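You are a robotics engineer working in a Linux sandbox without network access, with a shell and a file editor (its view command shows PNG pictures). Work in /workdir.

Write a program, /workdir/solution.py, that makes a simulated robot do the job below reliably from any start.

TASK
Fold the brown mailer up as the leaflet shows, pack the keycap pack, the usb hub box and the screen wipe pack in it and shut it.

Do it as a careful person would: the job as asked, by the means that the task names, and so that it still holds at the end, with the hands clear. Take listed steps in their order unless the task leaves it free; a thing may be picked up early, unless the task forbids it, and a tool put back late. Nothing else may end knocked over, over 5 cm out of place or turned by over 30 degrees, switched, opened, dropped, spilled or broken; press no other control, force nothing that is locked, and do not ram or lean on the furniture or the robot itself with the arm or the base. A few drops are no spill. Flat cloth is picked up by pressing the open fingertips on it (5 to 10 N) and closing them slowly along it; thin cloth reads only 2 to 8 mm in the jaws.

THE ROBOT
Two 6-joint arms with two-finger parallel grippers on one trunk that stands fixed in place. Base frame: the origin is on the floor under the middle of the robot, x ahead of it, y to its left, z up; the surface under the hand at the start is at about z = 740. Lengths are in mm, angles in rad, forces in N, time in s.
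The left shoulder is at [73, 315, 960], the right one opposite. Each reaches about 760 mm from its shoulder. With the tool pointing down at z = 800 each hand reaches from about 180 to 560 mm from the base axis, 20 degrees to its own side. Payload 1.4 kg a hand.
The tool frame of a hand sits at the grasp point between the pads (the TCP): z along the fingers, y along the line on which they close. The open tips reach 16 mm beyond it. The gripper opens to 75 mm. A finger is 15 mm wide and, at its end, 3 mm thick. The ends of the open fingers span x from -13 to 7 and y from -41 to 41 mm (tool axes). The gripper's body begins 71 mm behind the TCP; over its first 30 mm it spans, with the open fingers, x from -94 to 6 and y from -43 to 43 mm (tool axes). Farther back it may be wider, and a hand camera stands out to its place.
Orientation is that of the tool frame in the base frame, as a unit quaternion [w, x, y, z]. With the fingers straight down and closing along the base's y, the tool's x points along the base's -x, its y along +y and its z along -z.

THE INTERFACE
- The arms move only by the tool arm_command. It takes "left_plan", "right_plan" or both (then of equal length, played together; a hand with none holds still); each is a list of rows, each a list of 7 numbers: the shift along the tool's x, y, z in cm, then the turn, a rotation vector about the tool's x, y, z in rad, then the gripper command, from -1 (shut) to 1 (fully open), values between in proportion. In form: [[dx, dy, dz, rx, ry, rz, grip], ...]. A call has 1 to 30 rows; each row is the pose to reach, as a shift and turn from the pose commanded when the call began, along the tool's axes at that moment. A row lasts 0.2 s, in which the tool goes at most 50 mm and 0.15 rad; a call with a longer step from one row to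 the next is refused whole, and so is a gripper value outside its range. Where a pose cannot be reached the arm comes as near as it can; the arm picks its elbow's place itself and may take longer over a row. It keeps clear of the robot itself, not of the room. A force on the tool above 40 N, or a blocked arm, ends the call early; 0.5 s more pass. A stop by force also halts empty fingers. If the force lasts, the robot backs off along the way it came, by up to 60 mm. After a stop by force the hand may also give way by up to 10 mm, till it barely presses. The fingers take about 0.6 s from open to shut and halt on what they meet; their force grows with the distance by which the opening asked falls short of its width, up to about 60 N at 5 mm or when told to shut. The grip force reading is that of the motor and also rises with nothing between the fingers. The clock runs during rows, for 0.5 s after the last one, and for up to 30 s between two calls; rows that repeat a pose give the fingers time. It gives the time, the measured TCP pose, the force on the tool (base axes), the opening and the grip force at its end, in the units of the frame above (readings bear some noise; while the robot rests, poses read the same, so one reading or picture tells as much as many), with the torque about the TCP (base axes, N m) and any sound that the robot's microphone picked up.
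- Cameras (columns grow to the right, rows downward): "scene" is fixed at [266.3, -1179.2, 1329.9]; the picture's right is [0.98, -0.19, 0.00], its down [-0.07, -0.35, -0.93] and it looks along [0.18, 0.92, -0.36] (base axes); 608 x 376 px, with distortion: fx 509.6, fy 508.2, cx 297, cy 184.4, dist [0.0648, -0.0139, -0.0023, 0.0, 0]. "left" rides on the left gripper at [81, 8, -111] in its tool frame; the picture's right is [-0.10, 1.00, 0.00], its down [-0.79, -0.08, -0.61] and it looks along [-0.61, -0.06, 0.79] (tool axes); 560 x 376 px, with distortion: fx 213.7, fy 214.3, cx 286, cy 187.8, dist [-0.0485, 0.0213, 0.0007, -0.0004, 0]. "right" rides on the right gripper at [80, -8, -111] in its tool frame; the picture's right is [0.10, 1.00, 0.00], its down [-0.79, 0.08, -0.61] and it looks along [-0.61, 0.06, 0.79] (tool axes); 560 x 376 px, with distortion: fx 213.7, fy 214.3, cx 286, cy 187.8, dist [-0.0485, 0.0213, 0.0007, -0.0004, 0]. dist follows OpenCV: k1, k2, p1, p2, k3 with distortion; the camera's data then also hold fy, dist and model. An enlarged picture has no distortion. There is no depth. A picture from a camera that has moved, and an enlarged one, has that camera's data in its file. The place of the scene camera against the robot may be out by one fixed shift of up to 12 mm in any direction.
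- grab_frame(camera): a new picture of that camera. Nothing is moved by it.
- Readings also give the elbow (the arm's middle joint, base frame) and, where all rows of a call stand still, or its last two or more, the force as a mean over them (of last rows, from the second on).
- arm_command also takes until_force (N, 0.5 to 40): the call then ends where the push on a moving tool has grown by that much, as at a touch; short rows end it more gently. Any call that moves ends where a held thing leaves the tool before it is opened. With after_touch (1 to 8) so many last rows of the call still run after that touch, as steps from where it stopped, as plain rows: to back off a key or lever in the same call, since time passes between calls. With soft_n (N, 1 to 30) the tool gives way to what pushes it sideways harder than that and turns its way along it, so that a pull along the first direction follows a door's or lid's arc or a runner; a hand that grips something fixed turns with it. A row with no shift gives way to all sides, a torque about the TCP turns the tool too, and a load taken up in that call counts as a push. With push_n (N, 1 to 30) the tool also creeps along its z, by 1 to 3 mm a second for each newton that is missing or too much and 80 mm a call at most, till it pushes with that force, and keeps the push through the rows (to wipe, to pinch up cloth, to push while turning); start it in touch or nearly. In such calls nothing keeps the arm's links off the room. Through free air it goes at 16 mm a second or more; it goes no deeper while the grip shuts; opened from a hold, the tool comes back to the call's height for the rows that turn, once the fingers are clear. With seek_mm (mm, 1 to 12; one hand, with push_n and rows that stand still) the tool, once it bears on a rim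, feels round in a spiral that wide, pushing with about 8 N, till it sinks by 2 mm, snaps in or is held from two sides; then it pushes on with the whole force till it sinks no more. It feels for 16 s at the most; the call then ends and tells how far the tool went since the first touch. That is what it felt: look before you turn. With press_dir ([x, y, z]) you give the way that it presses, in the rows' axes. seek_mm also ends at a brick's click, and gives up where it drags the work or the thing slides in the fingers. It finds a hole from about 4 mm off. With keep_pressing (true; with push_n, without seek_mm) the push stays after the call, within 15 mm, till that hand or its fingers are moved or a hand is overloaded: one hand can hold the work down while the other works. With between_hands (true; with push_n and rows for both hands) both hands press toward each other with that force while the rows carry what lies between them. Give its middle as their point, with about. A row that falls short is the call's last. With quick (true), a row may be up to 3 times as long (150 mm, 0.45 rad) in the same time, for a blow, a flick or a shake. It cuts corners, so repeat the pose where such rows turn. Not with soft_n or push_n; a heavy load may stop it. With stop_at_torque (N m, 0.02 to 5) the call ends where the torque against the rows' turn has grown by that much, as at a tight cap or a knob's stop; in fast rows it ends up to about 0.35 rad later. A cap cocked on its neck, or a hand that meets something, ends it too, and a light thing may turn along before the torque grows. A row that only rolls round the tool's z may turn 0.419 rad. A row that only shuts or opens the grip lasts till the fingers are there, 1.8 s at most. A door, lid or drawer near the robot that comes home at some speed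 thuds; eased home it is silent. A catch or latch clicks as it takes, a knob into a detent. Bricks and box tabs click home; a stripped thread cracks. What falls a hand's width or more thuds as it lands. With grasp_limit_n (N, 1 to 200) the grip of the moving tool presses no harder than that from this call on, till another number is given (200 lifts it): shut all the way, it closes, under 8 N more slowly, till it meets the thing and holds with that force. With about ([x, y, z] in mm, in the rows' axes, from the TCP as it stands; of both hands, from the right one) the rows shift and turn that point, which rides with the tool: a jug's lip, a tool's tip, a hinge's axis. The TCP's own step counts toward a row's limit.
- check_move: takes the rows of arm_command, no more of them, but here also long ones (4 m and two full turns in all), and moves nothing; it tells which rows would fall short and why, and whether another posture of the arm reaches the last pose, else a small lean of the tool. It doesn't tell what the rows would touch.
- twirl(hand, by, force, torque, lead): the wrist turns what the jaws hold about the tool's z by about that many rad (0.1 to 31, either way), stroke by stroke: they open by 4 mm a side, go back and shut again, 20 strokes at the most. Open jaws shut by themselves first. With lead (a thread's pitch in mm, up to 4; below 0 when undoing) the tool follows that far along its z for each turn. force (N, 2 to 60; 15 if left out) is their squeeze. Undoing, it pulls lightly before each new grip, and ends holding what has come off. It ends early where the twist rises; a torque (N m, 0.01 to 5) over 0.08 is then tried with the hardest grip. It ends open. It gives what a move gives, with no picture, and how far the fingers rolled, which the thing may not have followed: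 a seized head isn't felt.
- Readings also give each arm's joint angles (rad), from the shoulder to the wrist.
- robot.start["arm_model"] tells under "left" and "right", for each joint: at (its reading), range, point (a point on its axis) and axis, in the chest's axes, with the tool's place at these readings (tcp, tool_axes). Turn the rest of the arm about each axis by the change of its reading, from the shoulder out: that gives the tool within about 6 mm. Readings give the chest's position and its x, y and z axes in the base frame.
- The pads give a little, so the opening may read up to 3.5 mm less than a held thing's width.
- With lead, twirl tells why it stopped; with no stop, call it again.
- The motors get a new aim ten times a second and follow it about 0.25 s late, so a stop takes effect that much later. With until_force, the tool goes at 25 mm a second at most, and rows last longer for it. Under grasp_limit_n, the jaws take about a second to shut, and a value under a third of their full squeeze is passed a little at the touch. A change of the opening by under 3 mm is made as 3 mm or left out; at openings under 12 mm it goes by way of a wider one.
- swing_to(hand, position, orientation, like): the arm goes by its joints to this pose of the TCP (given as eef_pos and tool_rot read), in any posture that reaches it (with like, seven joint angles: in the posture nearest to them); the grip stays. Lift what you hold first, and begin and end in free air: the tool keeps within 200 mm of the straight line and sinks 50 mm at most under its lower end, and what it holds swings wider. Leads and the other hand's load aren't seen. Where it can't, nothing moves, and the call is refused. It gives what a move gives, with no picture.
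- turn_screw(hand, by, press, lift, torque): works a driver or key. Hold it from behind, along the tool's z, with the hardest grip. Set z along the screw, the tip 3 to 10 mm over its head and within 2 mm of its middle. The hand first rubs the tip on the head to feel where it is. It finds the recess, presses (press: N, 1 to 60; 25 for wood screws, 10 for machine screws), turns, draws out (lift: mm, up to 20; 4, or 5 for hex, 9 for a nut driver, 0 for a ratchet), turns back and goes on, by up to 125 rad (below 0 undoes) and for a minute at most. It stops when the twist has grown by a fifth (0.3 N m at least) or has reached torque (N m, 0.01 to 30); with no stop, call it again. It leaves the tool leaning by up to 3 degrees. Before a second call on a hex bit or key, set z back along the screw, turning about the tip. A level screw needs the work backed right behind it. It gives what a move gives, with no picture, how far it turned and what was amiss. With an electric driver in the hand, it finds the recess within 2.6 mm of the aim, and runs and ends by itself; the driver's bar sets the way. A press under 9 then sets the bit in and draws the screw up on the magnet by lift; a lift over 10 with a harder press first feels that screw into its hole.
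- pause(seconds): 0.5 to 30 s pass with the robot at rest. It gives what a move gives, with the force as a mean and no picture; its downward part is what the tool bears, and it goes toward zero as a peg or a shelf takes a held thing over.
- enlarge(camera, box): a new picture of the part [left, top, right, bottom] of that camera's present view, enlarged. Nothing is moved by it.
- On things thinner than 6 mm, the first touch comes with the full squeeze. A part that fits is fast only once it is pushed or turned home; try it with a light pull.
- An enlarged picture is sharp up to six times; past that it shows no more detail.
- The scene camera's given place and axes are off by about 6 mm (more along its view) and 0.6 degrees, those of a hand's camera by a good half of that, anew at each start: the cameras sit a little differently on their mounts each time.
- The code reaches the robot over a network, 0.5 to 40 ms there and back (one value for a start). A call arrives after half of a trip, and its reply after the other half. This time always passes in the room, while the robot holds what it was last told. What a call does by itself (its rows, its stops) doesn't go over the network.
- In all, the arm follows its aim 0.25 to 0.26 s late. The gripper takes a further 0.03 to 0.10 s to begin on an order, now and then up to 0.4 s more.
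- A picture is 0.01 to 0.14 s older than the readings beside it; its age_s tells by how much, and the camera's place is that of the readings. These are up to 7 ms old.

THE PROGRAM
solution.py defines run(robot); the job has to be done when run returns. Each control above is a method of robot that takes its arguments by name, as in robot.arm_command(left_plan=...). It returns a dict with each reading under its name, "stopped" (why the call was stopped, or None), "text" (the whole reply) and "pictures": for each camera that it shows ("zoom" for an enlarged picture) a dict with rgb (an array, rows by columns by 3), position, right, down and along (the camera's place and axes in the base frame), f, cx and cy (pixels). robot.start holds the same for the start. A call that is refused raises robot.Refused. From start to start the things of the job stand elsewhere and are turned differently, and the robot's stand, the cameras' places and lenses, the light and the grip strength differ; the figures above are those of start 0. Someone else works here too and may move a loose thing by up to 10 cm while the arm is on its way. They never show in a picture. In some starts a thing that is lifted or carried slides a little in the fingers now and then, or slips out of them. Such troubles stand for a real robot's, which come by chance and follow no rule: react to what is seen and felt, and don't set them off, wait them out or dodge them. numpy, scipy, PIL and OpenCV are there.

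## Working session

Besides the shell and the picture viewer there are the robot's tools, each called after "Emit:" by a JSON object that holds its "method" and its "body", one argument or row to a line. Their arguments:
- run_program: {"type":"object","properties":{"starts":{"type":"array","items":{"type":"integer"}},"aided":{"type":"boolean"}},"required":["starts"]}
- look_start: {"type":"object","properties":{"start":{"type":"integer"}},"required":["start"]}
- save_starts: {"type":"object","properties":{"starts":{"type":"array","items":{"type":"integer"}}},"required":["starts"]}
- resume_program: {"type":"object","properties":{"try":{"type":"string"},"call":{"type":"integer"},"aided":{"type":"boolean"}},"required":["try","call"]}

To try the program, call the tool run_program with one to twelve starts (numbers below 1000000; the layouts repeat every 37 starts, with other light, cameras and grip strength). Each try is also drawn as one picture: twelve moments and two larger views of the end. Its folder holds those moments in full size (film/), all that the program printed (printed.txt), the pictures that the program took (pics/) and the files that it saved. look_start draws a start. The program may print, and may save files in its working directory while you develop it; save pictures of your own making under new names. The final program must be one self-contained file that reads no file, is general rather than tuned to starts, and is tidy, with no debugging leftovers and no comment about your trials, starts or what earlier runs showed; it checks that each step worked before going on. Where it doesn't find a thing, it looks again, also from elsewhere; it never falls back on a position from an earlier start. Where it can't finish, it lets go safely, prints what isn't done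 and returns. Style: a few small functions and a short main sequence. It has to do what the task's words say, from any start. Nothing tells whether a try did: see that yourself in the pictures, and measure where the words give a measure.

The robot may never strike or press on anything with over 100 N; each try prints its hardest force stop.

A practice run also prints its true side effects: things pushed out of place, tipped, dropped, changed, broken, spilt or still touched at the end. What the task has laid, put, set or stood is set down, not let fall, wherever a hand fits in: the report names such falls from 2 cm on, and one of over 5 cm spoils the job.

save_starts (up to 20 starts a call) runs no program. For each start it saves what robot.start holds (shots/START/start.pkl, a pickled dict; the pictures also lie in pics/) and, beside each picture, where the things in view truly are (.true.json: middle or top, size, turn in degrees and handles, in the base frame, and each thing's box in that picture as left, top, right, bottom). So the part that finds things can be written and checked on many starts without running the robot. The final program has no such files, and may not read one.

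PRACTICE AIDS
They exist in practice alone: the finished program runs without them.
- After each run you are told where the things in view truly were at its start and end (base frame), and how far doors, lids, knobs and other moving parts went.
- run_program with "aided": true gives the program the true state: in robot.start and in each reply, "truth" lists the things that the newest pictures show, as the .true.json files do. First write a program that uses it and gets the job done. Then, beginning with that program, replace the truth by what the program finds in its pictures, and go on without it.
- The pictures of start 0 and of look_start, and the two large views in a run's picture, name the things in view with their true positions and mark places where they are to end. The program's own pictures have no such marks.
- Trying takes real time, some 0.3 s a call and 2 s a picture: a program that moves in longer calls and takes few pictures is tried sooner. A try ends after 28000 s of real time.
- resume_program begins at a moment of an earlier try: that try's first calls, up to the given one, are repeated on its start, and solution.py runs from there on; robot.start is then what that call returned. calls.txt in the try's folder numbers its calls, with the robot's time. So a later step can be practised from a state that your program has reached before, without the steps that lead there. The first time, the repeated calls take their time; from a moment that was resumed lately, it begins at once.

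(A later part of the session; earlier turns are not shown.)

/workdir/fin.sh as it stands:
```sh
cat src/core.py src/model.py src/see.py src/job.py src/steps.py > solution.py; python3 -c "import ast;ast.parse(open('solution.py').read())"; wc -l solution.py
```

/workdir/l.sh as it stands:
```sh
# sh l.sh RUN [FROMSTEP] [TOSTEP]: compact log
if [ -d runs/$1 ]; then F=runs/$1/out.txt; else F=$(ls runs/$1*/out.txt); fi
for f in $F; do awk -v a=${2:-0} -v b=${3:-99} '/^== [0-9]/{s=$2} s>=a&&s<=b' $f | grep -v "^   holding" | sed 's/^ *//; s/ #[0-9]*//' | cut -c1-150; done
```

```bash
cd /workdir && sh l.sh 114 | head -50; sh fin.sh; mkdir -p old/v10 && cp src/*.py old/v10/; cat src/model.py src/see.py
```

```text
== 16 shut the lid call 579 t=1040
look 0 [388 1 0] a=0.98 err[-0.2 0.9 -0.5] F=90(90) B=91(91) Lid=-13(-13) T=64(63) lfe=90(90) lbe=90(90) lo=90(90) lt=90(90) li=90(89) lw=84(93) rfe=9
look l [389 1 0] a=0.95 err[ 0.5 0.9 -0.3] B=91(90) Lid=-13(-13) T=65(63) lw=84(93)
lower_lid L[86 17 217]e[-3 2 -2]w46 R[1 -92 77]e[-2 -1 -5]w0 M[13 -1 0] li=89 Lid=-17 T=58
lower_lid L[73 16 204]e[0 1 -2]w46 Lid=-15
lower_lid
lower_lid L[65 16 198]e[-5 1 -4]w46
lower_lid
lower_lid L[56 16 190]e[8 1 0]w46 B=91 Lid=-7 T=60
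lower_lid
lower_lid L[42 15 188]e[15 0 14]w46 Lid=-1 T=57
lower_lid
lower_lid L[32 14 185]e[22 -1 23]w46f11 Lid=5 T=53
lower_lid
== RETRY Trouble('the left hand is held back') ['shut:1436', 'lower_lid:1663', 'lower_lid:1422', 'check_free:676']
let_go L[9 45 233]e[-2 2 -2]w66 R[-13 -92 65]e[-2 -1 -5]w0 M[-1 -1 0] Lid=-2
let_go L[8 45 232]e[-3 2 -2]w66
let_go L[8 45 232]e[0 0 0]w66 R[-18 -92 168]e[-5 0 -2]w20
let_go R[-20 -93 167]e[-6 -1 -3]w20
look 0 [388 1 1] a=0.97 err[-0.6 0.8 0.1] Lid=-1(-2) T=53(53) lw=84(93)
look 0 [388 1 1] a=0.97 err[-0.5 0.8 0.1] T=53(53) lw=84(93)
look l [388 1 0] a=0.94 err[-0.8 1.3 -0.2] B=91(91) Lid=-1(-2) T=53(53) lw=84(93)
lower_lid L[62 17 220]e[-2 2 -2]w46 R[-11 -93 66]e[-1 0 -4]w0
lower_lid L[50 15 207]e[1 0 -1]w46 R[-11 -92 66]e[-1 0 -4]w0
lower_lid
lower_lid L[43 16 202]e[-3 1 -3]w46 R[-11 -93 66]e[-1 0 -4]w0 Lid=-1 T=59
lower_lid
lower_lid L[26 16 184]e[1 1 -4]w46 R[-11 -92 66]e[-1 0 -4]w0 Lid=5 T=76
lower_lid
lower_lid L[12 16 163]e[2 1 1]w46 Lid=12 T=94
lower_lid
lower_lid L[1 16 154]e[7 1 8]w46 Lid=19 T=96
lower_lid
lower_lid L[-18 16 134]e[-1 1 4]w46 R[-11 -92 66]e[-2 0 -4]w0 Lid=35 T=100
lower_lid
lower_lid L[-29 14 110]e[-6 -1 -4]w46 Lid=50 T=103
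lower_lid
lower_lid L[-33 14 97]e[-5 -1 -4]w46 R[-11 -92 65]e[-2 0 -5]w0 Lid=57 T=106
lower_lid
lower_lid L[-34 15 88]e[-3 0 -4]w46 Lid=63 T=107
lower_lid
lower_lid L[-36 14 81]e[-1 -1 -2]w46 Lid=68 T=108
lower_lid
. L[-35 14 84]e[1 -1 4]w49 F=89.9 li=89.4 lt=90.0 Lid=66 ri=89.8 ro=90.2 rt=89.5 T=105
. L[-30 12 85]e[13 -3 7]w49 F=89.4 lt=89.9 Lid=68 ro=90.3 T=103
lower_lid L[-35 13 73]e[10 -2 0]w49 F=89 li=89 lt=90 Lid=85 ri=90 ro=90 rt=90 T=94
lower_lid L[-45 17 97]e[0 2 -1]w49
shut L[-30 14 65]e[0 -1 -4]w20f9 R[-11 -92 65]e[-1 0 -5]w0 Lid=91 T=88
wait L[-30 14 65]e[0 -1 -4]w20 R[-11 -92 65]e[-2 0 -5]w0 scr[6 -47 11]2/0
shut L[-32 18 107]e[-2 3 -2]w47 R[-11 -92 65]e[-1 0 -5]w0 Lid=92 usb[6 -2 12]2/0
1524 solution.py


# ------------------------------------------------------------- the mailer

def mirrored(half):
    """A whole outline from its left half."""
    return half + [(u, -v) for u, v in half[::-1]]


def die_cut():
    """The blank's panels (u toward the lid, v to the left): parent, a point of the hinge, its axis, outline."""
    panels = {
        "base": (None, (0, 0), (1, 0), mirrored([(-56.5, 93.3), (56.5, 93.3)])),
        "front": ("base", (-56.5, 0), (0, 1),
                  mirrored([(-56.5, 90), (-119, 90), (-119, 11.5), (-111.2, 7.7), (-108, .1)])),
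        "back": ("base", (56.5, 0), (0, -1), mirrored([(56.5, 90), (119.6, 90)])),
        "lid": ("back", (119.6, 0), (0, -1), mirrored([(119.6, 82.3), (229.5, 82.3)])),
        "tuck": ("lid", (229.5, 0), (0, -1),
                 mirrored([(229.5, 77.7), (265.7, 76.6), (275, 73.6), (282.2, 66.6), (285.8, 56.5)]))}
    sided = {
        "front ear": ("front", [(-116.7, 90), (-115.3, 117), (-101.2, 141.8), (-63, 141.8), (-59.5, 138), (-59.5, 90)]),
        "back ear": ("back", [(59.5, 90), (59.5, 138), (63, 141.8), (101.2, 141.8), (115.3, 117), (116.7, 90)]),
        "outer": ("base", [(-57.5, 93.3), (-57.5, 156.3), (57.5, 156.3), (57.5, 93.3)]),
        "top": ("outer", [(-53.8, 156.3), (-53.5, 163.2), (53.5, 163.2), (53.8, 156.3)]),
        "inner": ("top", [(-53.5, 163.2), (-50.5, 223.3), (-41, 223.4), (-39, 225.5), (-21, 225.5), (-19, 223.4),
                          (19, 223.4), (21, 225.5), (39, 225.5), (41, 223.4), (50.5, 223.3), (53.5, 163.2)]),
        "wing": ("lid", [(123, 82.3), (127.9, 99.8), (136.2, 111.3), (152.2, 125.1), (168.9, 135.3),
                         (203.2, 135.3), (222.9, 82.3)])}
    for side in (LEFT, RIGHT):
        for name, (parent, outline) in sided.items():
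            panels[name, side] = (parent if parent in panels else (parent, side), (0, side * outline[0][1]),
                                  (side, 0), [(u, side * v) for u, v in outline])
    return panels


PANELS = die_cut()


class Thing:
    """Something that stands on the table, with its own frame."""

    def __init__(self, x=0.0, y=0.0, turn=0.0):
        self.put(x, y, turn)

    def put(self, x, y, turn):
        self.place, self.centre, self.axes = np.array([x, y, turn], float), np.array([x, y, TABLE]), about_z(turn)

    def moved(self, place, **changes):
        thing = copy.copy(self)
        thing.put(*place)
        vars(thing).update(changes)
        return thing

    def world(self, point):
        return self.centre + np.asarray(point) @ self.axes.T

    def local(self, point):
        return (point - self.centre) @ self.axes


class Pack(Thing):
    """A small box, known by its colour and size."""
    SIDES = np.array([np.roll([(end, -1, -1), (end, -1, 1), (end, 1, 1), (end, 1, -1)], k, 1)
                      for k in range(3) for end in (-1, 1)]) / 2

    def __init__(self, name, colour, *size):
        super().__init__()
        self.name, self.colour, self.size = name, colour, np.array(size, float)

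    def faces(self):
        return self.world((self.SIDES + [0, 0, .5]) * self.size)


class Mailer(Thing):
    """The mailer, with the angle of each of its creases."""
    name, colour = "mailer", "brown"

    def __init__(self, *place):
        super().__init__(*place)
        self.folds = dict.fromkeys(PANELS, 0.0)

    def frames(self):
        """Turn and shift that take each panel's middle plane from the flat blank to the room."""
        frames = {None: (self.axes, self.centre + [0, 0, CARD / 2])}
        for name, (parent, point, axis, _) in PANELS.items():
            R, t = frames[parent]
            hinge, fold = np.array([*point, 0]), rotation(np.radians(self.folds[name]) * np.array([*axis, 0]))
            frames[name] = (R @ fold, t + R @ (hinge - fold @ hinge))
        return [np.array([frames[name][k] for name in PANELS]) for k in (0, 1)]

    def faces(self):
        return [np.array(panel[3]) @ R[:, :2].T + t + R[:, 2] * off
                for panel, R, t in zip(PANELS.values(), *self.frames()) for off in (-CARD / 2, CARD / 2)]


def folded(panel, point, *angles):
    """Where a point of a panel comes to lie when the panel, its parent and so on are folded by these angles."""
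    for angle in angles:
        panel, hinge, axis, _ = PANELS[panel]
        point = (*hinge, CARD / 2) + rotation(np.radians(angle) * np.array([*axis, 0])) @ np.subtract(point, (*hinge, CARD / 2))
    return point


# ------------------------------------------------------------------ seeing

FINGER_OUTLINE = np.array([(-30, 1.2, -11), (-7, .3, 16), (6, .2, 16.9), (6, 3.3, 18.3), (6, 8.2, -9.5), (6, 25.5, -51)])


def grown(mask, size):
    return cv2.dilate(np.uint8(mask), np.ones((size, size))) > 0


def shrunk(mask, size):
    return ~grown(~mask, size)


class View:
    """A picture sorted by colour, and the place of its camera."""

    def __init__(self, picture):
        self.focal = np.array([picture["f"], picture.get("fy", picture["f"])])
        self.middle = np.array([picture["cx"], picture["cy"]])
        u, _, vt = np.linalg.svd(np.array([picture["right"], picture["down"], picture["along"]]).T)
        self.eye, self.axes = np.array(picture["position"], float), u @ vt
        lens = np.r_[np.c_[np.diag(self.focal), self.middle], [[0, 0, 1]]]
        maps = cv2.initUndistortRectifyMap(lens, np.array(picture.get("dist", np.zeros(5)), float), None, lens,
                                           picture["rgb"].shape[1::-1], cv2.CV_32F)
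        rgb = cv2.remap(np.float32(picture["rgb"]) + 2, *maps, cv2.INTER_LINEAR, borderMode=cv2.BORDER_REPLICATE)
        self.sort_colours(cv2.GaussianBlur(rgb, (0, 0), .7))

    def sort_colours(self, rgb):
        plain = rgb[rgb[..., 0] < 1.22 * rgb[..., 2]]
        black, light = np.percentile(plain[:, 1], (8, 60))
        white = np.median(plain[plain[:, 1] >= light], 0)
        rgb = rgb * (white[1] / white)
        self.grey, self.vivid = rgb.mean(2), np.ptp(rgb, axis=2)
        rg, gb = np.log(rgb[..., 0] / rgb[..., 1]), np.log(rgb[..., 1] / rgb[..., 2])
        hues = {"brown": (rg + gb > .27) & (gb < 2.8 * rg), "yellow": (gb > .55) & (gb > 2.8 * rg) & (rg > 0),
                "green": (rg < -.13) & (gb > .04), "blue": (rg < -.1) & (gb < -.18)}
        cores = {name: shrunk(hue & (self.vivid > 8), 2) for name, hue in hues.items()}
        cores["brown"] &= ~grown(shrunk(cores["yellow"], 3), 9)
        strong = self.vivid > .45 * cv2.dilate(self.vivid, np.ones((7, 7)))
        self.masks = {name: core | (grown(core, 5) & strong) for name, core in cores.items()}
        dark = (self.grey < 2.2 * black) & ~cores["brown"]
        self.masks["robot"] = grown(shrunk(dark, 6), 10)
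        self.masks["brown"] |= dark & grown(cores["brown"], 9)
        self.background = ~np.any(list(self.masks.values()), 0)

    def card(self):
        """What is brown, but for small patches, such as the leaflet's drawings, and all that lies close to them."""
        _, labels, stats, _ = cv2.connectedComponentsWithStats(np.uint8(self.masks["brown"]))
        small = (stats[:, 4] > 25) & (stats[:, 4] < min(2500, .2 * stats[1:, 4].max(initial=0)))
        return self.masks["brown"] & ~self.masks["robot"] & ~grown(small[labels] & ~self.masks["robot"], 45)

    def project(self, points):
        d = (points - self.eye) @ self.axes
        return self.middle + self.focal * d[..., :2] / np.maximum(d[..., 2:], 1)

    def sample(self, image, frame, us, vs, z, outside=0.0):
        """The image on a level grid in the frame of a thing."""
        grid = frame.world(np.stack(np.broadcast_arrays(us[:, None], vs, z), -1))
        return map_coordinates(image.T, self.project(grid).transpose(2, 0, 1), order=1, cval=outside)

    def silhouette(self, faces):
        """How much of each pixel these polygons cover."""
        height, width = self.grey.shape
        canvas = np.zeros((2 * height, 2 * width), np.uint8)
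        for face in faces:
            if ((face - self.eye) @ self.axes[:, 2]).min() < 10:
                face = np.linspace(face, np.roll(face, -1, 0), 20, axis=1).reshape(-1, 3)
                face = face[(face - self.eye) @ self.axes[:, 2] > 10]
            if len(face):
                cv2.fillPoly(canvas, [np.int32(self.project(face) * 32 + 8.5)], 255, shift=4)
        return cv2.resize(canvas, (width, height), interpolation=cv2.INTER_AREA) / np.float32(255)


class Fit:
    """Fits the numbers of a model, which gives polygons for them, to what has one colour in some views."""

    def __init__(self, views, colour, model, expected, spreads):
        self.model, self.expected, self.spreads = model, np.array(expected, float), np.array(spreads, float)
        self.x, self.views = self.expected.copy(), views
        self.seen = [np.float32(view.card() if colour == "brown" else view.masks[colour]) for view in views]
        self.known = [seen + view.background for view, seen in zip(views, self.seen)]

    def misfit(self, x, coarse):
        faces, parts = self.model(x), [(x - self.expected) / self.spreads]
        for view, seen, known in zip(self.views, self.seen, self.known):
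            image = (view.silhouette(faces) - seen) * known
            for _ in range(coarse):
                image = cv2.pyrDown(image) * 1.4
            parts.append(image.ravel())
        return np.concatenate(parts)

    def scan(self, index, values):
        trials = [self.x]
        for value in values:
            trials.append(self.x.copy())
            trials[-1][index] = value
        self.x = min(trials, key=lambda x: np.square(self.misfit(x, 2)).sum())

    def refine(self, levels):
        for coarse in levels:
            steps = np.eye(len(self.x)) * .4 * 2 ** coarse
            slopes = np.array([self.misfit(self.x + step, coarse) - self.misfit(self.x - step, coarse) for step in steps])
            self.covariance = 4 * steps @ np.linalg.inv(slopes @ slopes.T) @ steps
            way = np.linalg.solve(slopes @ slopes.T, slopes @ self.misfit(self.x, coarse)) @ steps * 2
            self.x = min((self.x - share * way for share in (0, .5, 1, 2, 4)),
                         key=lambda x: np.square(self.misfit(x, coarse)).sum())
        return self.x

    def agreement(self):
        """The share of the model's outline along which the colour is seen to end."""
        good = bad = 0
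        for view, seen in zip(self.views, self.seen):
            shape = view.silhouette(self.model(self.x)) > .5
            inner, outer = shrunk(shape, 5) & ~shrunk(shape, 7), grown(shape, 7) & ~grown(shape, 5)
            good += seen[inner].sum()
            bad += view.background[inner].sum() + seen[outer].sum()
        return good / (good + bad + 20)


def locate(thing, views):
    """Puts the thing where it best fits a patch of its colour on the table; tells whether there is one."""
    best = least = .7
    for view in views:
        _, _, stats, middles = cv2.connectedComponentsWithStats(np.uint8(view.masks[thing.colour]))
        for patch in 1 + np.argsort(-stats[1:, 4])[:5]:
            ray = view.axes @ np.r_[(middles[patch] - view.middle) / view.focal, 1]
            x, y, _ = view.eye + ray * (TABLE + 8 - view.eye[2]) / min(ray[2], -.01)
            area = view.silhouette(thing.moved((x, y, 0)).faces()).sum()
            if not (150 < x < 800 and abs(y) < 720 and .25 * area < stats[patch, 4] < 2.5 * area):
                continue
            fit = Fit([view], thing.colour, lambda place: thing.moved(place).faces(), (x, y, 0), (200, 200, 500))
            size = int(np.log2(area) / 2) - 2
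            fit.refine([size] * 3)
            fit.scan(2, range(-90, 90, 12))
            fit.refine(np.repeat(range(size, 0, -1), 2))
            if fit.agreement() > best:
                best = fit.agreement()
                thing.put(*fit.x)
    return best > least


def fit_mailer(mailer, views, creases):
    """Sees anew where the mailer stands, how its walls and lid lean, and how far these creases are folded."""
    folds = mailer.folds
    spreads = {name: .3 if folds["inner", LEFT] > 80 else 5 for name in ("front", "back") if folds[name] > 5}
    spreads.update({name: 4 for name, before in (("lid", "back"), ("tuck", "tuck")) if folds[before] > 30})
    spreads.update({("back ear", side): 5 for side in (LEFT, RIGHT) if folds["back"] > 60 > folds["back ear", side] + 50})
    spreads.update(dict.fromkeys(creases, 20))
    indices = [3 + list(spreads).index(name) for name in creases]
    for reach, levels in ((5, (3, 2)), (80, (5, 5, 4, 4, 4, 3, 3, 2))):
        fit = Fit(views, "brown", lambda x: mailer.moved(x[:3], folds={**folds, **dict(zip(spreads, x[3:]))}).faces(),
                  [*mailer.place, *map(folds.get, spreads)], [reach, reach, reach / 2, *spreads.values()])
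        for some in (levels, (2, 1, 1)):
            fit.scan(indices, product(range(0, 100, 23), repeat=len(indices)))
            for index in indices:
                fit.scan(index, range(-28, 120, 7))
            fit.refine(some)
        if fit.agreement() > .75:
            mailer.put(*fit.x[:3])
            return folds.update(zip(spreads, fit.x[3:]))
    raise Trouble("the mailer does not look as expected")


def is_packed(pack, mailer, view):
    """Whether the pack's colour is seen inside the box."""
    inside = mailer.world([(u, v, 15) for u, v in mirrored([(-50, 80), (50, 80)])])
    return (view.silhouette([inside]) * view.masks[pack.colour]).sum() > 150


def far_edge(pack, mailer, view, side):
    """How far to this side the pack reaches in the box, in a view from the other side."""
    vs, mask = np.arange(90), np.float32(view.masks[pack.colour])
    count, colour = (view.sample(image, mailer, np.arange(-45, 46, 3), side * vs, CARD + pack.size[2]).sum(0)
                     for image in (mask, mask * view.vivid))
    return vs[(count > 4) & (colour > .42 * colour.max())].max(initial=0)


def table_edge(views, farthest):
    """How far ahead the table begins: the last line across the views at which the ground changes in brightness."""
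    xs, ys = np.arange(200, max(farthest, 230), 2.0), np.arange(-240, 241, 4)
    ground = np.hstack([view.sample(np.where(shrunk(view.background, 5), np.log(view.grey), np.nan), Thing(), xs, ys, 0, np.nan)
                        for view in views])
    rises = np.ma.masked_invalid(ground[4:] - ground[:-4])
    return xs[:-4][(abs(np.ma.median(rises, 1).filled(0)) > .09) & (rises.count(1) > 20)].max(initial=xs[0])


def fit_mount(view, grey, p, R, width):
    """The hand camera's place and axes in the tool frame, from the outline of the open fingers in a grey picture."""
    view, eye, axes = copy.copy(view), R.T @ (view.eye - p), R.T @ view.axes
    outline = FINGER_OUTLINE + [0, width / 2, 0]
    shares = [np.linspace(*s) for s in ((.1, .8, 6), (.15, .7, 5), (.4, .6, 5), (.15, .85, 8), (.1, .7, 10))]
    rim = np.array([(a + (b - a) * s, unit(b - a)) for a, b, some in zip(outline, outline[1:], shares) for s in some])
    points, along = np.vstack([rim, rim * [1, -1, 1]]).transpose(1, 0, 2)

    def pixels(nudge, where=points):
        view.eye, view.axes = eye + nudge[:3], rotation(nudge[3:] / 200) @ axes
        return view.project(where)

    def misfit(nudge):
        gaps, usual = ((pixels(nudge) - found) * out).sum(1)[rise > 6], max(.5, reach / 5)
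        return np.r_[usual * np.arcsinh(gaps / usual), nudge / np.repeat([10, 4.7], 3) * 2 * usual]
    nudge = np.zeros(6)
    for reach in (28, 16, 10, 6, 3, 2):
        out = unit((pixels(nudge, points + along / 5) - pixels(nudge))[:, ::-1] * np.repeat([(1, -1), (-1, 1)], len(rim), 0))
        found, rise = steepest_rise(np.log(grey + 8) * 50 if reach > 2 else grey, pixels(nudge), out, reach)
        nudge = least_squares(misfit, nudge).x
    return eye + nudge[:3], rotation(nudge[3:] / 200) @ axes


def steepest_rise(image, pixels, ways, reach):
    """Where the image rises most steeply within `reach` pixels along each way, and by how much."""
    steps = np.arange(-reach - 1, reach + 1.01, .25)
    values = map_coordinates(image.T, (pixels + steps[:, None, None] * ways).T, order=1, mode="nearest")
    rises, steps = values[:, 8:] - values[:, :-8], steps[4:-4]
    best = rises.max(1)
    weights = np.clip(rises - .6 * best[:, None], 0, None) * (abs(steps - steps[rises.argmax(1), None]) < 2) + 1e-9
    offsets = weights @ steps / weights.sum(1)
    return pixels + offsets[:, None] * ways, best * (abs(offsets) < reach - .3)
```

Emit:
{"method": "run_program", "body": {
  "starts": [7400,7401,7402,7403,7404,7405,7406,7407,7408,7409,7410,7411]
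}}

```text
start 7400: the program ran to its end; ended at 1157 s after 645 calls; force stops 0; side effects: none; picture: runs/115_start7400/film.png
truly, at the start (base frame, mm): brown mailer middle [417.0, 91.0, 741.0], turned -55.0 degrees; keycap pack middle [545.0, 467.0, 749.0], turned 97.0 degrees; brown mailer inside top [420.0, 93.0, 743.0], turned -55.0 degrees; usb hub box middle [441.0, 410.0, 749.0], turned 167.0 degrees; screen wipe pack middle [451.0, -262.0, 748.0], turned -85.0 degrees; brown mailer front wall middle [345.0, 40.0, 741.0], turned to 0.0 degrees (shut 90.0, open 0.0); brown mailer right front ear middle [412.0, -53.0, 741.0], turned to -0.0 degrees (shut 90.0, open 0.0); brown mailer left front ear middle [279.0, 135.0, 741.0], turned to -0.0 degrees (shut 90.0, open 0.0); brown mailer right outer wall middle [489.0, -11.0, 741.0], turned to -0.0 degrees (shut 90.0, open 0.0); brown mailer left outer wall middle [344.0, 193.0, 741.0], turned to -0.0 degrees (shut 90.0, open 0.0); brown mailer right wall top middle [509.0, -40.0, 741.0], turned to 0.0 degrees (shut 90.0, open 0.0); brown mailer left wall top middle [324.0, 221.0, 741.0], turned to 0.0 degrees (shut 90.0, open 0.0); brown mailer right inner wall middle [529.0, -68.0, 741.0], turned to 0.0 degrees (shut 90.0, open 0.0); brown mailer back wall middle [489.0, 142.0, 741.0], turned to -0.0 degrees (shut 90.0, open 0.0); brown mailer left inner wall middle [304.0, 249.0, 741.0], turned to 0.0 degrees (shut 90.0, open 0.0); brown mailer right back ear middle [554.0, 47.0, 741.0], turned to 0.0 degrees (shut 90.0, open 0.0)
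truly, at the end (base frame, mm): brown mailer middle [380.0, 0.0, 741.0], turned -90.0 degrees; brown mailer left wall top middle [380.0, 90.0, 804.0], turned to 90.6 degrees (shut 90.0, open 0.0); brown mailer right wall top middle [379.0, -90.0, 804.0], turned to 92.9 degrees (shut 90.0, open 0.0); brown mailer left outer wall middle [380.0, 93.0, 773.0], turned to 89.6 degrees (shut 90.0, open 0.0); brown mailer right outer wall middle [379.0, -94.0, 773.0], turned to 89.6 degrees (shut 90.0, open 0.0); brown mailer left inner wall middle [380.0, 86.0, 773.0], turned to 88.8 degrees (shut 90.0, open 0.0); brown mailer right inner wall middle [379.0, -87.0, 773.0], turned to 86.4 degrees (shut 90.0, open 0.0); brown mailer right lid wing middle [381.0, -82.0, 779.0], turned to 91.3 degrees (shut 90.0, open 0.0); brown mailer lid middle [380.0, 0.0, 802.0], turned to 91.5 degrees (shut 90.0, open 0.0); brown mailer front wall middle [323.0, 0.0, 773.0], turned to 89.5 degrees (shut 90.0, open 0.0); brown mailer back wall middle [436.0, 0.0, 773.0], turned to 90.9 degrees (shut 90.0, open 0.0); leaflet middle [774.0, -237.0, 873.0], turned -86.0 degrees
truly, parts that move: brown mailer front wall turns from 90 (shut) to 0 (open) degrees: 0 at the start, 0 to 143.2 on the way, 89.5 at the end; brown mailer right front ear turns from 90 (shut) to 0 (open) degrees: -0 at the start, -18.9 to 146.7 on the way, 89.5 at the end; brown mailer left front ear turns from 90 (shut) to 0 (open) degrees: -0 at the start, -18.9 to 146.4 on the way, 89.5 at the end; brown mailer right outer wall turns from 90 (shut) to 0 (open) degrees: -0 at the start, -0.1 to 90.4 on the way, 89.6 at the end; brown mailer left outer wall turns from 90 (shut) to 0 (open) degrees: -0 at the start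, -0 to 90.4 on the way, 89.6 at the end; brown mailer right wall top turns from 90 (shut) to 0 (open) degrees: 0 at the start, -0.4 to 94 on the way, 92.9 at the end; brown mailer left wall top turns from 90 (shut) to 0 (open) degrees: 0 at the start, 0 to 91.6 on the way, 90.6 at the end; brown mailer right inner wall turns from 90 (shut) to 0 (open) degrees: 0 at the start, 0 to 106 on the way, 86.4 at the end
The mailer is folded, packed and shut.

start 7401: the program ran to its end; ended at 1171 s after 659 calls; force stops 0; side effects: none; picture: runs/115_start7401/film.png
truly, at the start (base frame, mm): brown mailer middle [352.0, 75.0, 741.0], turned -113.0 degrees; keycap pack middle [330.0, 350.0, 749.0], turned 110.0 degrees; brown mailer inside top [356.0, 73.0, 743.0], turned -113.0 degrees; usb hub box middle [564.0, 232.0, 749.0], turned -51.0 degrees; screen wipe pack middle [311.0, -206.0, 748.0], turned -58.0 degrees; brown mailer right outer wall middle [304.0, -40.0, 741.0], turned to -0.0 degrees (shut 90.0, open 0.0); brown mailer right wall top middle [290.0, -73.0, 741.0], turned to 0.0 degrees (shut 90.0, open 0.0); brown mailer right front ear middle [228.0, 2.0, 741.0], turned to -0.0 degrees (shut 90.0, open 0.0); brown mailer right inner wall middle [277.0, -104.0, 741.0], turned to 0.0 degrees (shut 90.0, open 0.0); brown mailer left front ear middle [317.0, 214.0, 741.0], turned to -0.0 degrees (shut 90.0, open 0.0); brown mailer right back ear middle [388.0, -65.0, 741.0], turned to 0.0 degrees (shut 90.0, open 0.0); brown mailer left wall top middle [415.0, 222.0, 741.0], turned to 0.0 degrees (shut 90.0, open 0.0); brown mailer left outer wall middle [401.0, 190.0, 741.0], turned to -0.0 degrees (shut 90.0, open 0.0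); brown mailer left inner wall middle [428.0, 254.0, 741.0], turned to 0.0 degrees (shut 90.0, open 0.0); brown mailer front wall middle [272.0, 109.0, 741.0], turned to 0.0 degrees (shut 90.0, open 0.0); brown mailer back wall middle [434.0, 40.0, 741.0], turned to -0.0 degrees (shut 90.0, open 0.0)
truly, at the end (base frame, mm): brown mailer middle [414.0, 1.0, 741.0], turned -90.0 degrees; brown mailer left wall top middle [414.0, 91.0, 805.0], turned to 89.1 degrees (shut 90.0, open 0.0); brown mailer right wall top middle [415.0, -89.0, 805.0], turned to 89.7 degrees (shut 90.0, open 0.0); brown mailer left outer wall middle [414.0, 94.0, 773.0], turned to 89.6 degrees (shut 90.0, open 0.0); brown mailer right outer wall middle [415.0, -93.0, 773.0], turned to 89.6 degrees (shut 90.0, open 0.0); brown mailer left inner wall middle [414.0, 87.0, 774.0], turned to 90.2 degrees (shut 90.0, open 0.0); brown mailer right inner wall middle [415.0, -85.0, 774.0], turned to 89.6 degrees (shut 90.0, open 0.0); brown mailer right lid wing middle [416.0, -81.0, 779.0], turned to 90.9 degrees (shut 90.0, open 0.0); brown mailer lid middle [415.0, 1.0, 802.0], turned to 91.5 degrees (shut 90.0, open 0.0); brown mailer front wall middle [358.0, 1.0, 773.0], turned to 89.4 degrees (shut 90.0, open 0.0); brown mailer back wall middle [470.0, 1.0, 773.0], turned to 90.9 degrees (shut 90.0, open 0.0); leaflet middle [766.0, -297.0, 873.0], turned -104.0 degrees
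truly, parts that move: brown mailer right outer wall turns from 90 (shut) to 0 (open) degrees: -0 at the start, -0.1 to 90.4 on the way, 89.6 at the end; brown mailer right wall top turns from 90 (shut) to 0 (open) degrees: 0 at the start, -0.3 to 90.6 on the way, 89.7 at the end; brown mailer right front ear turns from 90 (shut) to 0 (open) degrees: -0 at the start, -9.1 to 140.3 on the way, 89.5 at the end; brown mailer right inner wall turns from 90 (shut) to 0 (open) degrees: 0 at the start, 0 to 108 on the way, 89.6 at the end; brown mailer left front ear turns from 90 (shut) to 0 (open) degrees: -0 at the start, -9.1 to 139 on the way, 89.5 at the end; brown mailer right back ear turns from 90 (shut) to 0 (open) degrees: 0 at the start, -17 to 146.2 on the way, 89.5 at the end; brown mailer left wall top turns from 90 (shut) to 0 (open) degrees: 0 at the start, 0 to 89.3 on the way, 89.1 at the end; brown mailer left outer wall turns from 90 (shut) to 0 (open) degrees: -0 at the start, -0 to 90.4 on the way, 89.6 at the end
The mailer is folded, packed and shut.

start 7402: the program ran to its end; ended at 1123 s after 635 calls; force stops 0; side effects: none; picture: runs/115_start7402/film.png
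truly, at the start (base frame, mm): brown mailer middle [394.0, -67.0, 741.0], turned -90.0 degrees; keycap pack middle [548.0, 165.0, 749.0], turned 105.0 degrees; brown mailer inside top [398.0, -67.0, 743.0], turned -90.0 degrees; usb hub box middle [361.0, 228.0, 749.0], turned -171.0 degrees; screen wipe pack middle [433.0, -435.0, 748.0], turned 17.0 degrees; headphones middle [350.0, 750.0, 1037.0], turned 80.0 degrees; brown mailer right front ear middle [307.0, -182.0, 741.0], turned to -0.0 degrees (shut 90.0, open 0.0); brown mailer front wall middle [306.0, -67.0, 741.0], turned to 0.0 degrees (shut 90.0, open 0.0); brown mailer right outer wall middle [393.0, -192.0, 741.0], turned to -0.0 degrees (shut 90.0, open 0.0); brown mailer right wall top middle [393.0, -227.0, 741.0], turned to 0.0 degrees (shut 90.0, open 0.0); brown mailer right inner wall middle [393.0, -261.0, 741.0], turned to 0.0 degrees (shut 90.0, open 0.0); brown mailer right back ear middle [480.0, -183.0, 741.0], turned to 0.0 degrees (shut 90.0, open 0.0); brown mailer left front ear middle [308.0, 48.0, 741.0], turned to -0.0 degrees (shut 90.0, open 0.0); brown mailer back wall middle [482.0, -68.0, 741.0], turned to -0.0 degrees (shut 90.0, open 0.0); brown mailer left outer wall middle [395.0, 58.0, 741.0], turned to -0.0 degrees (shut 90.0, open 0.0); brown mailer left wall top middle [395.0, 92.0, 741.0], turned to 0.0 degrees (shut 90.0, open 0.0)
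truly, at the end (base frame, mm): brown mailer middle [396.0, 0.0, 741.0], turned -89.0 degrees; brown mailer left wall top middle [395.0, 90.0, 804.0], turned to 91.1 degrees (shut 90.0, open 0.0); brown mailer right wall top middle [398.0, -91.0, 805.0], turned to 89.7 degrees (shut 90.0, open 0.0); brown mailer right outer wall middle [398.0, -94.0, 773.0], turned to 89.6 degrees (shut 90.0, open 0.0); brown mailer left outer wall middle [395.0, 93.0, 773.0], turned to 89.6 degrees (shut 90.0, open 0.0); brown mailer right inner wall middle [398.0, -87.0, 774.0], turned to 89.6 degrees (shut 90.0, open 0.0); brown mailer left inner wall middle [395.0, 86.0, 773.0], turned to 88.3 degrees (shut 90.0, open 0.0); brown mailer right lid wing middle [399.0, -81.0, 779.0], turned to 92.1 degrees (shut 90.0, open 0.0); brown mailer lid middle [397.0, 0.0, 802.0], turned to 91.5 degrees (shut 90.0, open 0.0); brown mailer front wall middle [339.0, -1.0, 773.0], turned to 89.4 degrees (shut 90.0, open 0.0); brown mailer back wall middle [452.0, 1.0, 773.0], turned to 90.9 degrees (shut 90.0, open 0.0); leaflet middle [780.0, -433.0, 873.0], turned -96.0 degrees
truly, parts that move: brown mailer right front ear turns from 90 (shut) to 0 (open) degrees: -0 at the start, -14.4 to 144 on the way, 89.5 at the end; brown mailer front wall turns from 90 (shut) to 0 (open) degrees: 0 at the start, 0 to 141.8 on the way, 89.4 at the end; brown mailer right outer wall turns from 90 (shut) to 0 (open) degrees: -0 at the start, -0.1 to 90.4 on the way, 89.6 at the end; brown mailer right wall top turns from 90 (shut) to 0 (open) degrees: 0 at the start, -0.3 to 90.7 on the way, 89.7 at the end; brown mailer right inner wall turns from 90 (shut) to 0 (open) degrees: 0 at the start, 0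 to 105.4 on the way, 89.6 at the end; brown mailer right back ear turns from 90 (shut) to 0 (open) degrees: 0 at the start, -13.5 to 143.7 on the way, 89.5 at the end; brown mailer left front ear turns from 90 (shut) to 0 (open) degrees: -0 at the start, -14.4 to 143.2 on the way, 89.5 at the end; brown mailer back wall turns from 90 (shut) to 0 (open) degrees: -0 at the start, -0 to 91.2 on the way, 90.9 at the end
The mailer is folded, packed and shut.

start 7403: the program ran to its end; ended at 1082 s after 598 calls; force stops 0; side effects: none; picture: runs/115_start7403/film.png
truly, at the start (base frame, mm): brown mailer middle [285.0, -14.0, 741.0], turned -98.0 degrees; keycap pack middle [581.0, 126.0, 749.0], turned 141.0 degrees; brown mailer inside top [289.0, -15.0, 743.0], turned -98.0 degrees; usb hub box middle [545.0, 299.0, 749.0], turned -90.0 degrees; screen wipe pack middle [439.0, -396.0, 748.0], turned -138.0 degrees; brown mailer left outer wall middle [302.0, 109.0, 741.0], turned to -0.0 degrees (shut 90.0, open 0.0); brown mailer left wall top middle [306.0, 144.0, 741.0], turned to 0.0 degrees (shut 90.0, open 0.0); brown mailer left inner wall middle [311.0, 178.0, 741.0], turned to 0.0 degrees (shut 90.0, open 0.0); brown mailer left back ear middle [386.0, 88.0, 741.0], turned to 0.0 degrees (shut 90.0, open 0.0); brown mailer left front ear middle [214.0, 111.0, 741.0], turned to -0.0 degrees (shut 90.0, open 0.0); brown mailer right wall top middle [264.0, -173.0, 741.0], turned to 0.0 degrees (shut 90.0, open 0.0); brown mailer right outer wall middle [268.0, -138.0, 741.0], turned to -0.0 degrees (shut 90.0, open 0.0); brown mailer right inner wall middle [259.0, -207.0, 741.0], turned to 0.0 degrees (shut 90.0, open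 0.0); brown mailer right back ear middle [355.0, -140.0, 741.0], turned to 0.0 degrees (shut 90.0, open 0.0); brown mailer back wall middle [372.0, -26.0, 741.0], turned to -0.0 degrees (shut 90.0, open 0.0); brown mailer front wall middle [198.0, -3.0, 741.0], turned to -0.0 degrees (shut 90.0, open 0.0)
truly, at the end (base frame, mm): brown mailer middle [394.0, 4.0, 741.0], turned -89.0 degrees; brown mailer left wall top middle [393.0, 94.0, 805.0], turned to 89.8 degrees (shut 90.0, open 0.0); brown mailer right wall top middle [396.0, -86.0, 805.0], turned to 89.8 degrees (shut 90.0, open 0.0); brown mailer left outer wall middle [393.0, 98.0, 773.0], turned to 89.6 degrees (shut 90.0, open 0.0); brown mailer right outer wall middle [396.0, -89.0, 773.0], turned to 89.6 degrees (shut 90.0, open 0.0); brown mailer left inner wall middle [393.0, 91.0, 774.0], turned to 89.5 degrees (shut 90.0, open 0.0); brown mailer right inner wall middle [396.0, -82.0, 774.0], turned to 89.6 degrees (shut 90.0, open 0.0); brown mailer right lid wing middle [397.0, -78.0, 779.0], turned to 90.6 degrees (shut 90.0, open 0.0); brown mailer lid middle [395.0, 4.0, 802.0], turned to 91.5 degrees (shut 90.0, open 0.0); brown mailer front wall middle [338.0, 3.0, 773.0], turned to 89.5 degrees (shut 90.0, open 0.0); brown mailer back wall middle [450.0, 5.0, 773.0], turned to 90.9 degrees (shut 90.0, open 0.0); leaflet middle [748.0, -439.0, 873.0], turned -100.0 degrees
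truly, parts that move: brown mailer left outer wall turns from 90 (shut) to 0 (open) degrees: -0 at the start, -0 to 90.4 on the way, 89.6 at the end; brown mailer left wall top turns from 90 (shut) to 0 (open) degrees: 0 at the start, 0 to 90.6 on the way, 89.8 at the end; brown mailer left inner wall turns from 90 (shut) to 0 (open) degrees: 0 at the start, 0 to 105.1 on the way, 89.5 at the end; brown mailer left back ear turns from 90 (shut) to 0 (open) degrees: 0 at the start, -14.2 to 142.2 on the way, 89.5 at the end; brown mailer left front ear turns from 90 (shut) to 0 (open) degrees: -0 at the start, -11.5 to 143.1 on the way, 89.5 at the end; brown mailer right wall top turns from 90 (shut) to 0 (open) degrees: 0 at the start, -0.3 to 90.9 on the way, 89.8 at the end; brown mailer right outer wall turns from 90 (shut) to 0 (open) degrees: -0 at the start, -0.2 to 90.4 on the way, 89.6 at the end; brown mailer right inner wall turns from 90 (shut) to 0 (open) degrees: 0 at the start, 0 to 107.3 on the way, 89.6 at the end
The mailer is folded, packed and shut.

start 7404: the program ran to its end; ended at 1157 s after 651 calls; force stops 0; side effects: none; picture: runs/115_start7404/film.png
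truly, at the start (base frame, mm): brown mailer middle [369.0, 91.0, 741.0], turned -113.0 degrees; keycap pack middle [344.0, 385.0, 749.0], turned -81.0 degrees; brown mailer inside top [372.0, 90.0, 743.0], turned -113.0 degrees; usb hub box middle [434.0, 449.0, 749.0], turned -98.0 degrees; screen wipe pack middle [433.0, -243.0, 748.0], turned -10.0 degrees; brown mailer right wall top middle [306.0, -56.0, 741.0], turned to 0.0 degrees (shut 90.0, open 0.0); brown mailer right outer wall middle [320.0, -24.0, 741.0], turned to -0.0 degrees (shut 90.0, open 0.0); brown mailer right inner wall middle [293.0, -87.0, 741.0], turned to 0.0 degrees (shut 90.0, open 0.0); brown mailer left front ear middle [334.0, 231.0, 741.0], turned to -0.0 degrees (shut 90.0, open 0.0); brown mailer right front ear middle [244.0, 19.0, 741.0], turned to -0.0 degrees (shut 90.0, open 0.0); brown mailer right back ear middle [403.0, -48.0, 741.0], turned to 0.0 degrees (shut 90.0, open 0.0); brown mailer left outer wall middle [417.0, 207.0, 741.0], turned to -0.0 degrees (shut 90.0, open 0.0); brown mailer left wall top middle [431.0, 239.0, 741.0], turned to 0.0 degrees (shut 90.0, open 0.0); brown mailer front wall middle [288.0, 126.0, 741.0], turned to 0.0 degrees (shut 90.0, open 0.0); brown mailer left inner wall middle [444.0, 270.0, 741.0], turned to 0.0 degrees (shut 90.0, open 0.0); brown mailer back wall middle [450.0, 57.0, 741.0], turned to -0.0 degrees (shut 90.0, open 0.0)
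truly, at the end (base frame, mm): brown mailer middle [397.0, 2.0, 741.0], turned -90.0 degrees; brown mailer right wall top middle [398.0, -88.0, 805.0], turned to 90.3 degrees (shut 90.0, open 0.0); brown mailer left wall top middle [396.0, 92.0, 805.0], turned to 89.9 degrees (shut 90.0, open 0.0); brown mailer right outer wall middle [398.0, -92.0, 773.0], turned to 89.6 degrees (shut 90.0, open 0.0); brown mailer left outer wall middle [396.0, 95.0, 773.0], turned to 89.6 degrees (shut 90.0, open 0.0); brown mailer right inner wall middle [398.0, -85.0, 773.0], turned to 89.1 degrees (shut 90.0, open 0.0); brown mailer left inner wall middle [397.0, 88.0, 774.0], turned to 89.5 degrees (shut 90.0, open 0.0); brown mailer right lid wing middle [399.0, -79.0, 779.0], turned to 92.2 degrees (shut 90.0, open 0.0); brown mailer lid middle [398.0, 2.0, 802.0], turned to 91.5 degrees (shut 90.0, open 0.0); leaflet middle [704.0, -281.0, 873.0], turned -96.0 degrees; brown mailer front wall middle [340.0, 1.0, 773.0], turned to 89.4 degrees (shut 90.0, open 0.0); brown mailer back wall middle [453.0, 2.0, 773.0], turned to 90.9 degrees (shut 90.0, open 0.0)
truly, parts that move: brown mailer right wall top turns from 90 (shut) to 0 (open) degrees: 0 at the start, -0.3 to 91.3 on the way, 90.3 at the end; brown mailer right outer wall turns from 90 (shut) to 0 (open) degrees: -0 at the start, -0.1 to 90.4 on the way, 89.6 at the end; brown mailer right inner wall turns from 90 (shut) to 0 (open) degrees: 0 at the start, 0 to 105.3 on the way, 89.1 at the end; brown mailer left front ear turns from 90 (shut) to 0 (open) degrees: -0 at the start, -17.9 to 145.2 on the way, 89.5 at the end; brown mailer right front ear turns from 90 (shut) to 0 (open) degrees: -0 at the start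, -17.9 to 143.8 on the way, 89.5 at the end; brown mailer right back ear turns from 90 (shut) to 0 (open) degrees: 0 at the start, -13.9 to 144.1 on the way, 89.5 at the end; brown mailer left outer wall turns from 90 (shut) to 0 (open) degrees: -0 at the start, -0 to 90.4 on the way, 89.6 at the end; brown mailer left wall top turns from 90 (shut) to 0 (open) degrees: 0 at the start, 0 to 90.9 on the way, 89.9 at the end
The mailer is folded, packed and shut.

start 7405: the program ran to its end; ended at 1053 s after 586 calls; force stops 0; side effects: none; picture: runs/115_start7405/film.png
truly, at the start (base frame, mm): brown mailer middle [318.0, 34.0, 741.0], turned -76.0 degrees; keycap pack middle [299.0, 450.0, 749.0], turned 86.0 degrees; brown mailer inside top [322.0, 35.0, 743.0], turned -76.0 degrees; usb hub box middle [481.0, 305.0, 749.0], turned -106.0 degrees; screen wipe pack middle [330.0, -261.0, 748.0], turned -169.0 degrees; brown mailer left inner wall middle [270.0, 222.0, 741.0], turned to 0.0 degrees (shut 90.0, open 0.0); brown mailer left back ear middle [373.0, 167.0, 741.0], turned to 0.0 degrees (shut 90.0, open 0.0); brown mailer left wall top middle [278.0, 189.0, 741.0], turned to 0.0 degrees (shut 90.0, open 0.0); brown mailer left lid wing middle [461.0, 179.0, 741.0], turned to 0.0 degrees (shut 90.0, open 0.0); brown mailer left outer wall middle [287.0, 155.0, 741.0], turned to -0.0 degrees (shut 90.0, open 0.0); brown mailer right front ear middle [262.0, -99.0, 741.0], turned to -0.0 degrees (shut 90.0, open 0.0); brown mailer right outer wall middle [349.0, -87.0, 741.0], turned to -0.0 degrees (shut 90.0, open 0.0); brown mailer front wall middle [233.0, 12.0, 741.0], turned to 0.0 degrees (shut 90.0, open 0.0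); brown mailer right wall top middle [357.0, -121.0, 741.0], turned to 0.0 degrees (shut 90.0, open 0.0); brown mailer right inner wall middle [366.0, -154.0, 741.0], turned to 0.0 degrees (shut 90.0, open 0.0); brown mailer right back ear middle [430.0, -56.0, 741.0], turned to 0.0 degrees (shut 90.0, open 0.0)
truly, at the end (base frame, mm): brown mailer middle [402.0, 2.0, 741.0], turned -90.0 degrees; brown mailer left wall top middle [402.0, 93.0, 805.0], turned to 90.1 degrees (shut 90.0, open 0.0); brown mailer right wall top middle [402.0, -88.0, 805.0], turned to 89.8 degrees (shut 90.0, open 0.0); brown mailer left outer wall middle [402.0, 96.0, 773.0], turned to 89.6 degrees (shut 90.0, open 0.0); brown mailer right outer wall middle [402.0, -91.0, 773.0], turned to 89.6 degrees (shut 90.0, open 0.0); brown mailer left inner wall middle [402.0, 89.0, 774.0], turned to 89.3 degrees (shut 90.0, open 0.0); brown mailer right inner wall middle [402.0, -84.0, 774.0], turned to 89.6 degrees (shut 90.0, open 0.0); brown mailer right lid wing middle [403.0, -79.0, 779.0], turned to 92.6 degrees (shut 90.0, open 0.0); brown mailer lid middle [402.0, 2.0, 802.0], turned to 91.5 degrees (shut 90.0, open 0.0); leaflet middle [700.0, -289.0, 873.0], turned -76.0 degrees; brown mailer front wall middle [345.0, 2.0, 773.0], turned to 89.4 degrees (shut 90.0, open 0.0); brown mailer back wall middle [458.0, 2.0, 773.0], turned to 90.9 degrees (shut 90.0, open 0.0)
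truly, parts that move: brown mailer left inner wall turns from 90 (shut) to 0 (open) degrees: 0 at the start, 0 to 106.8 on the way, 89.3 at the end; brown mailer left back ear turns from 90 (shut) to 0 (open) degrees: 0 at the start, -14.4 to 146.6 on the way, 89.5 at the end; brown mailer left wall top turns from 90 (shut) to 0 (open) degrees: 0 at the start, 0 to 90.9 on the way, 90.1 at the end; brown mailer left lid wing turns from 90 (shut) to 0 (open) degrees: 0 at the start, -0.4 to 165.6 on the way, 91.6 at the end; brown mailer left outer wall turns from 90 (shut) to 0 (open) degrees: -0 at the start, -0 to 90.4 on the way, 89.6 at the end; brown mailer right front ear turns from 90 (shut) to 0 (open) degrees: -0 at the start, -12.5 to 142.3 on the way, 89.5 at the end; brown mailer right outer wall turns from 90 (shut) to 0 (open) degrees: -0 at the start, -0.1 to 90.4 on the way, 89.6 at the end; brown mailer front wall turns from 90 (shut) to 0 (open) degrees: 0 at the start, 0 to 140.9 on the way, 89.4 at the end
The mailer is folded, packed and shut.

start 7406: the program ran to its end; ended at 1171 s after 639 calls; force stops 0; side effects: none; picture: runs/115_start7406/film.png
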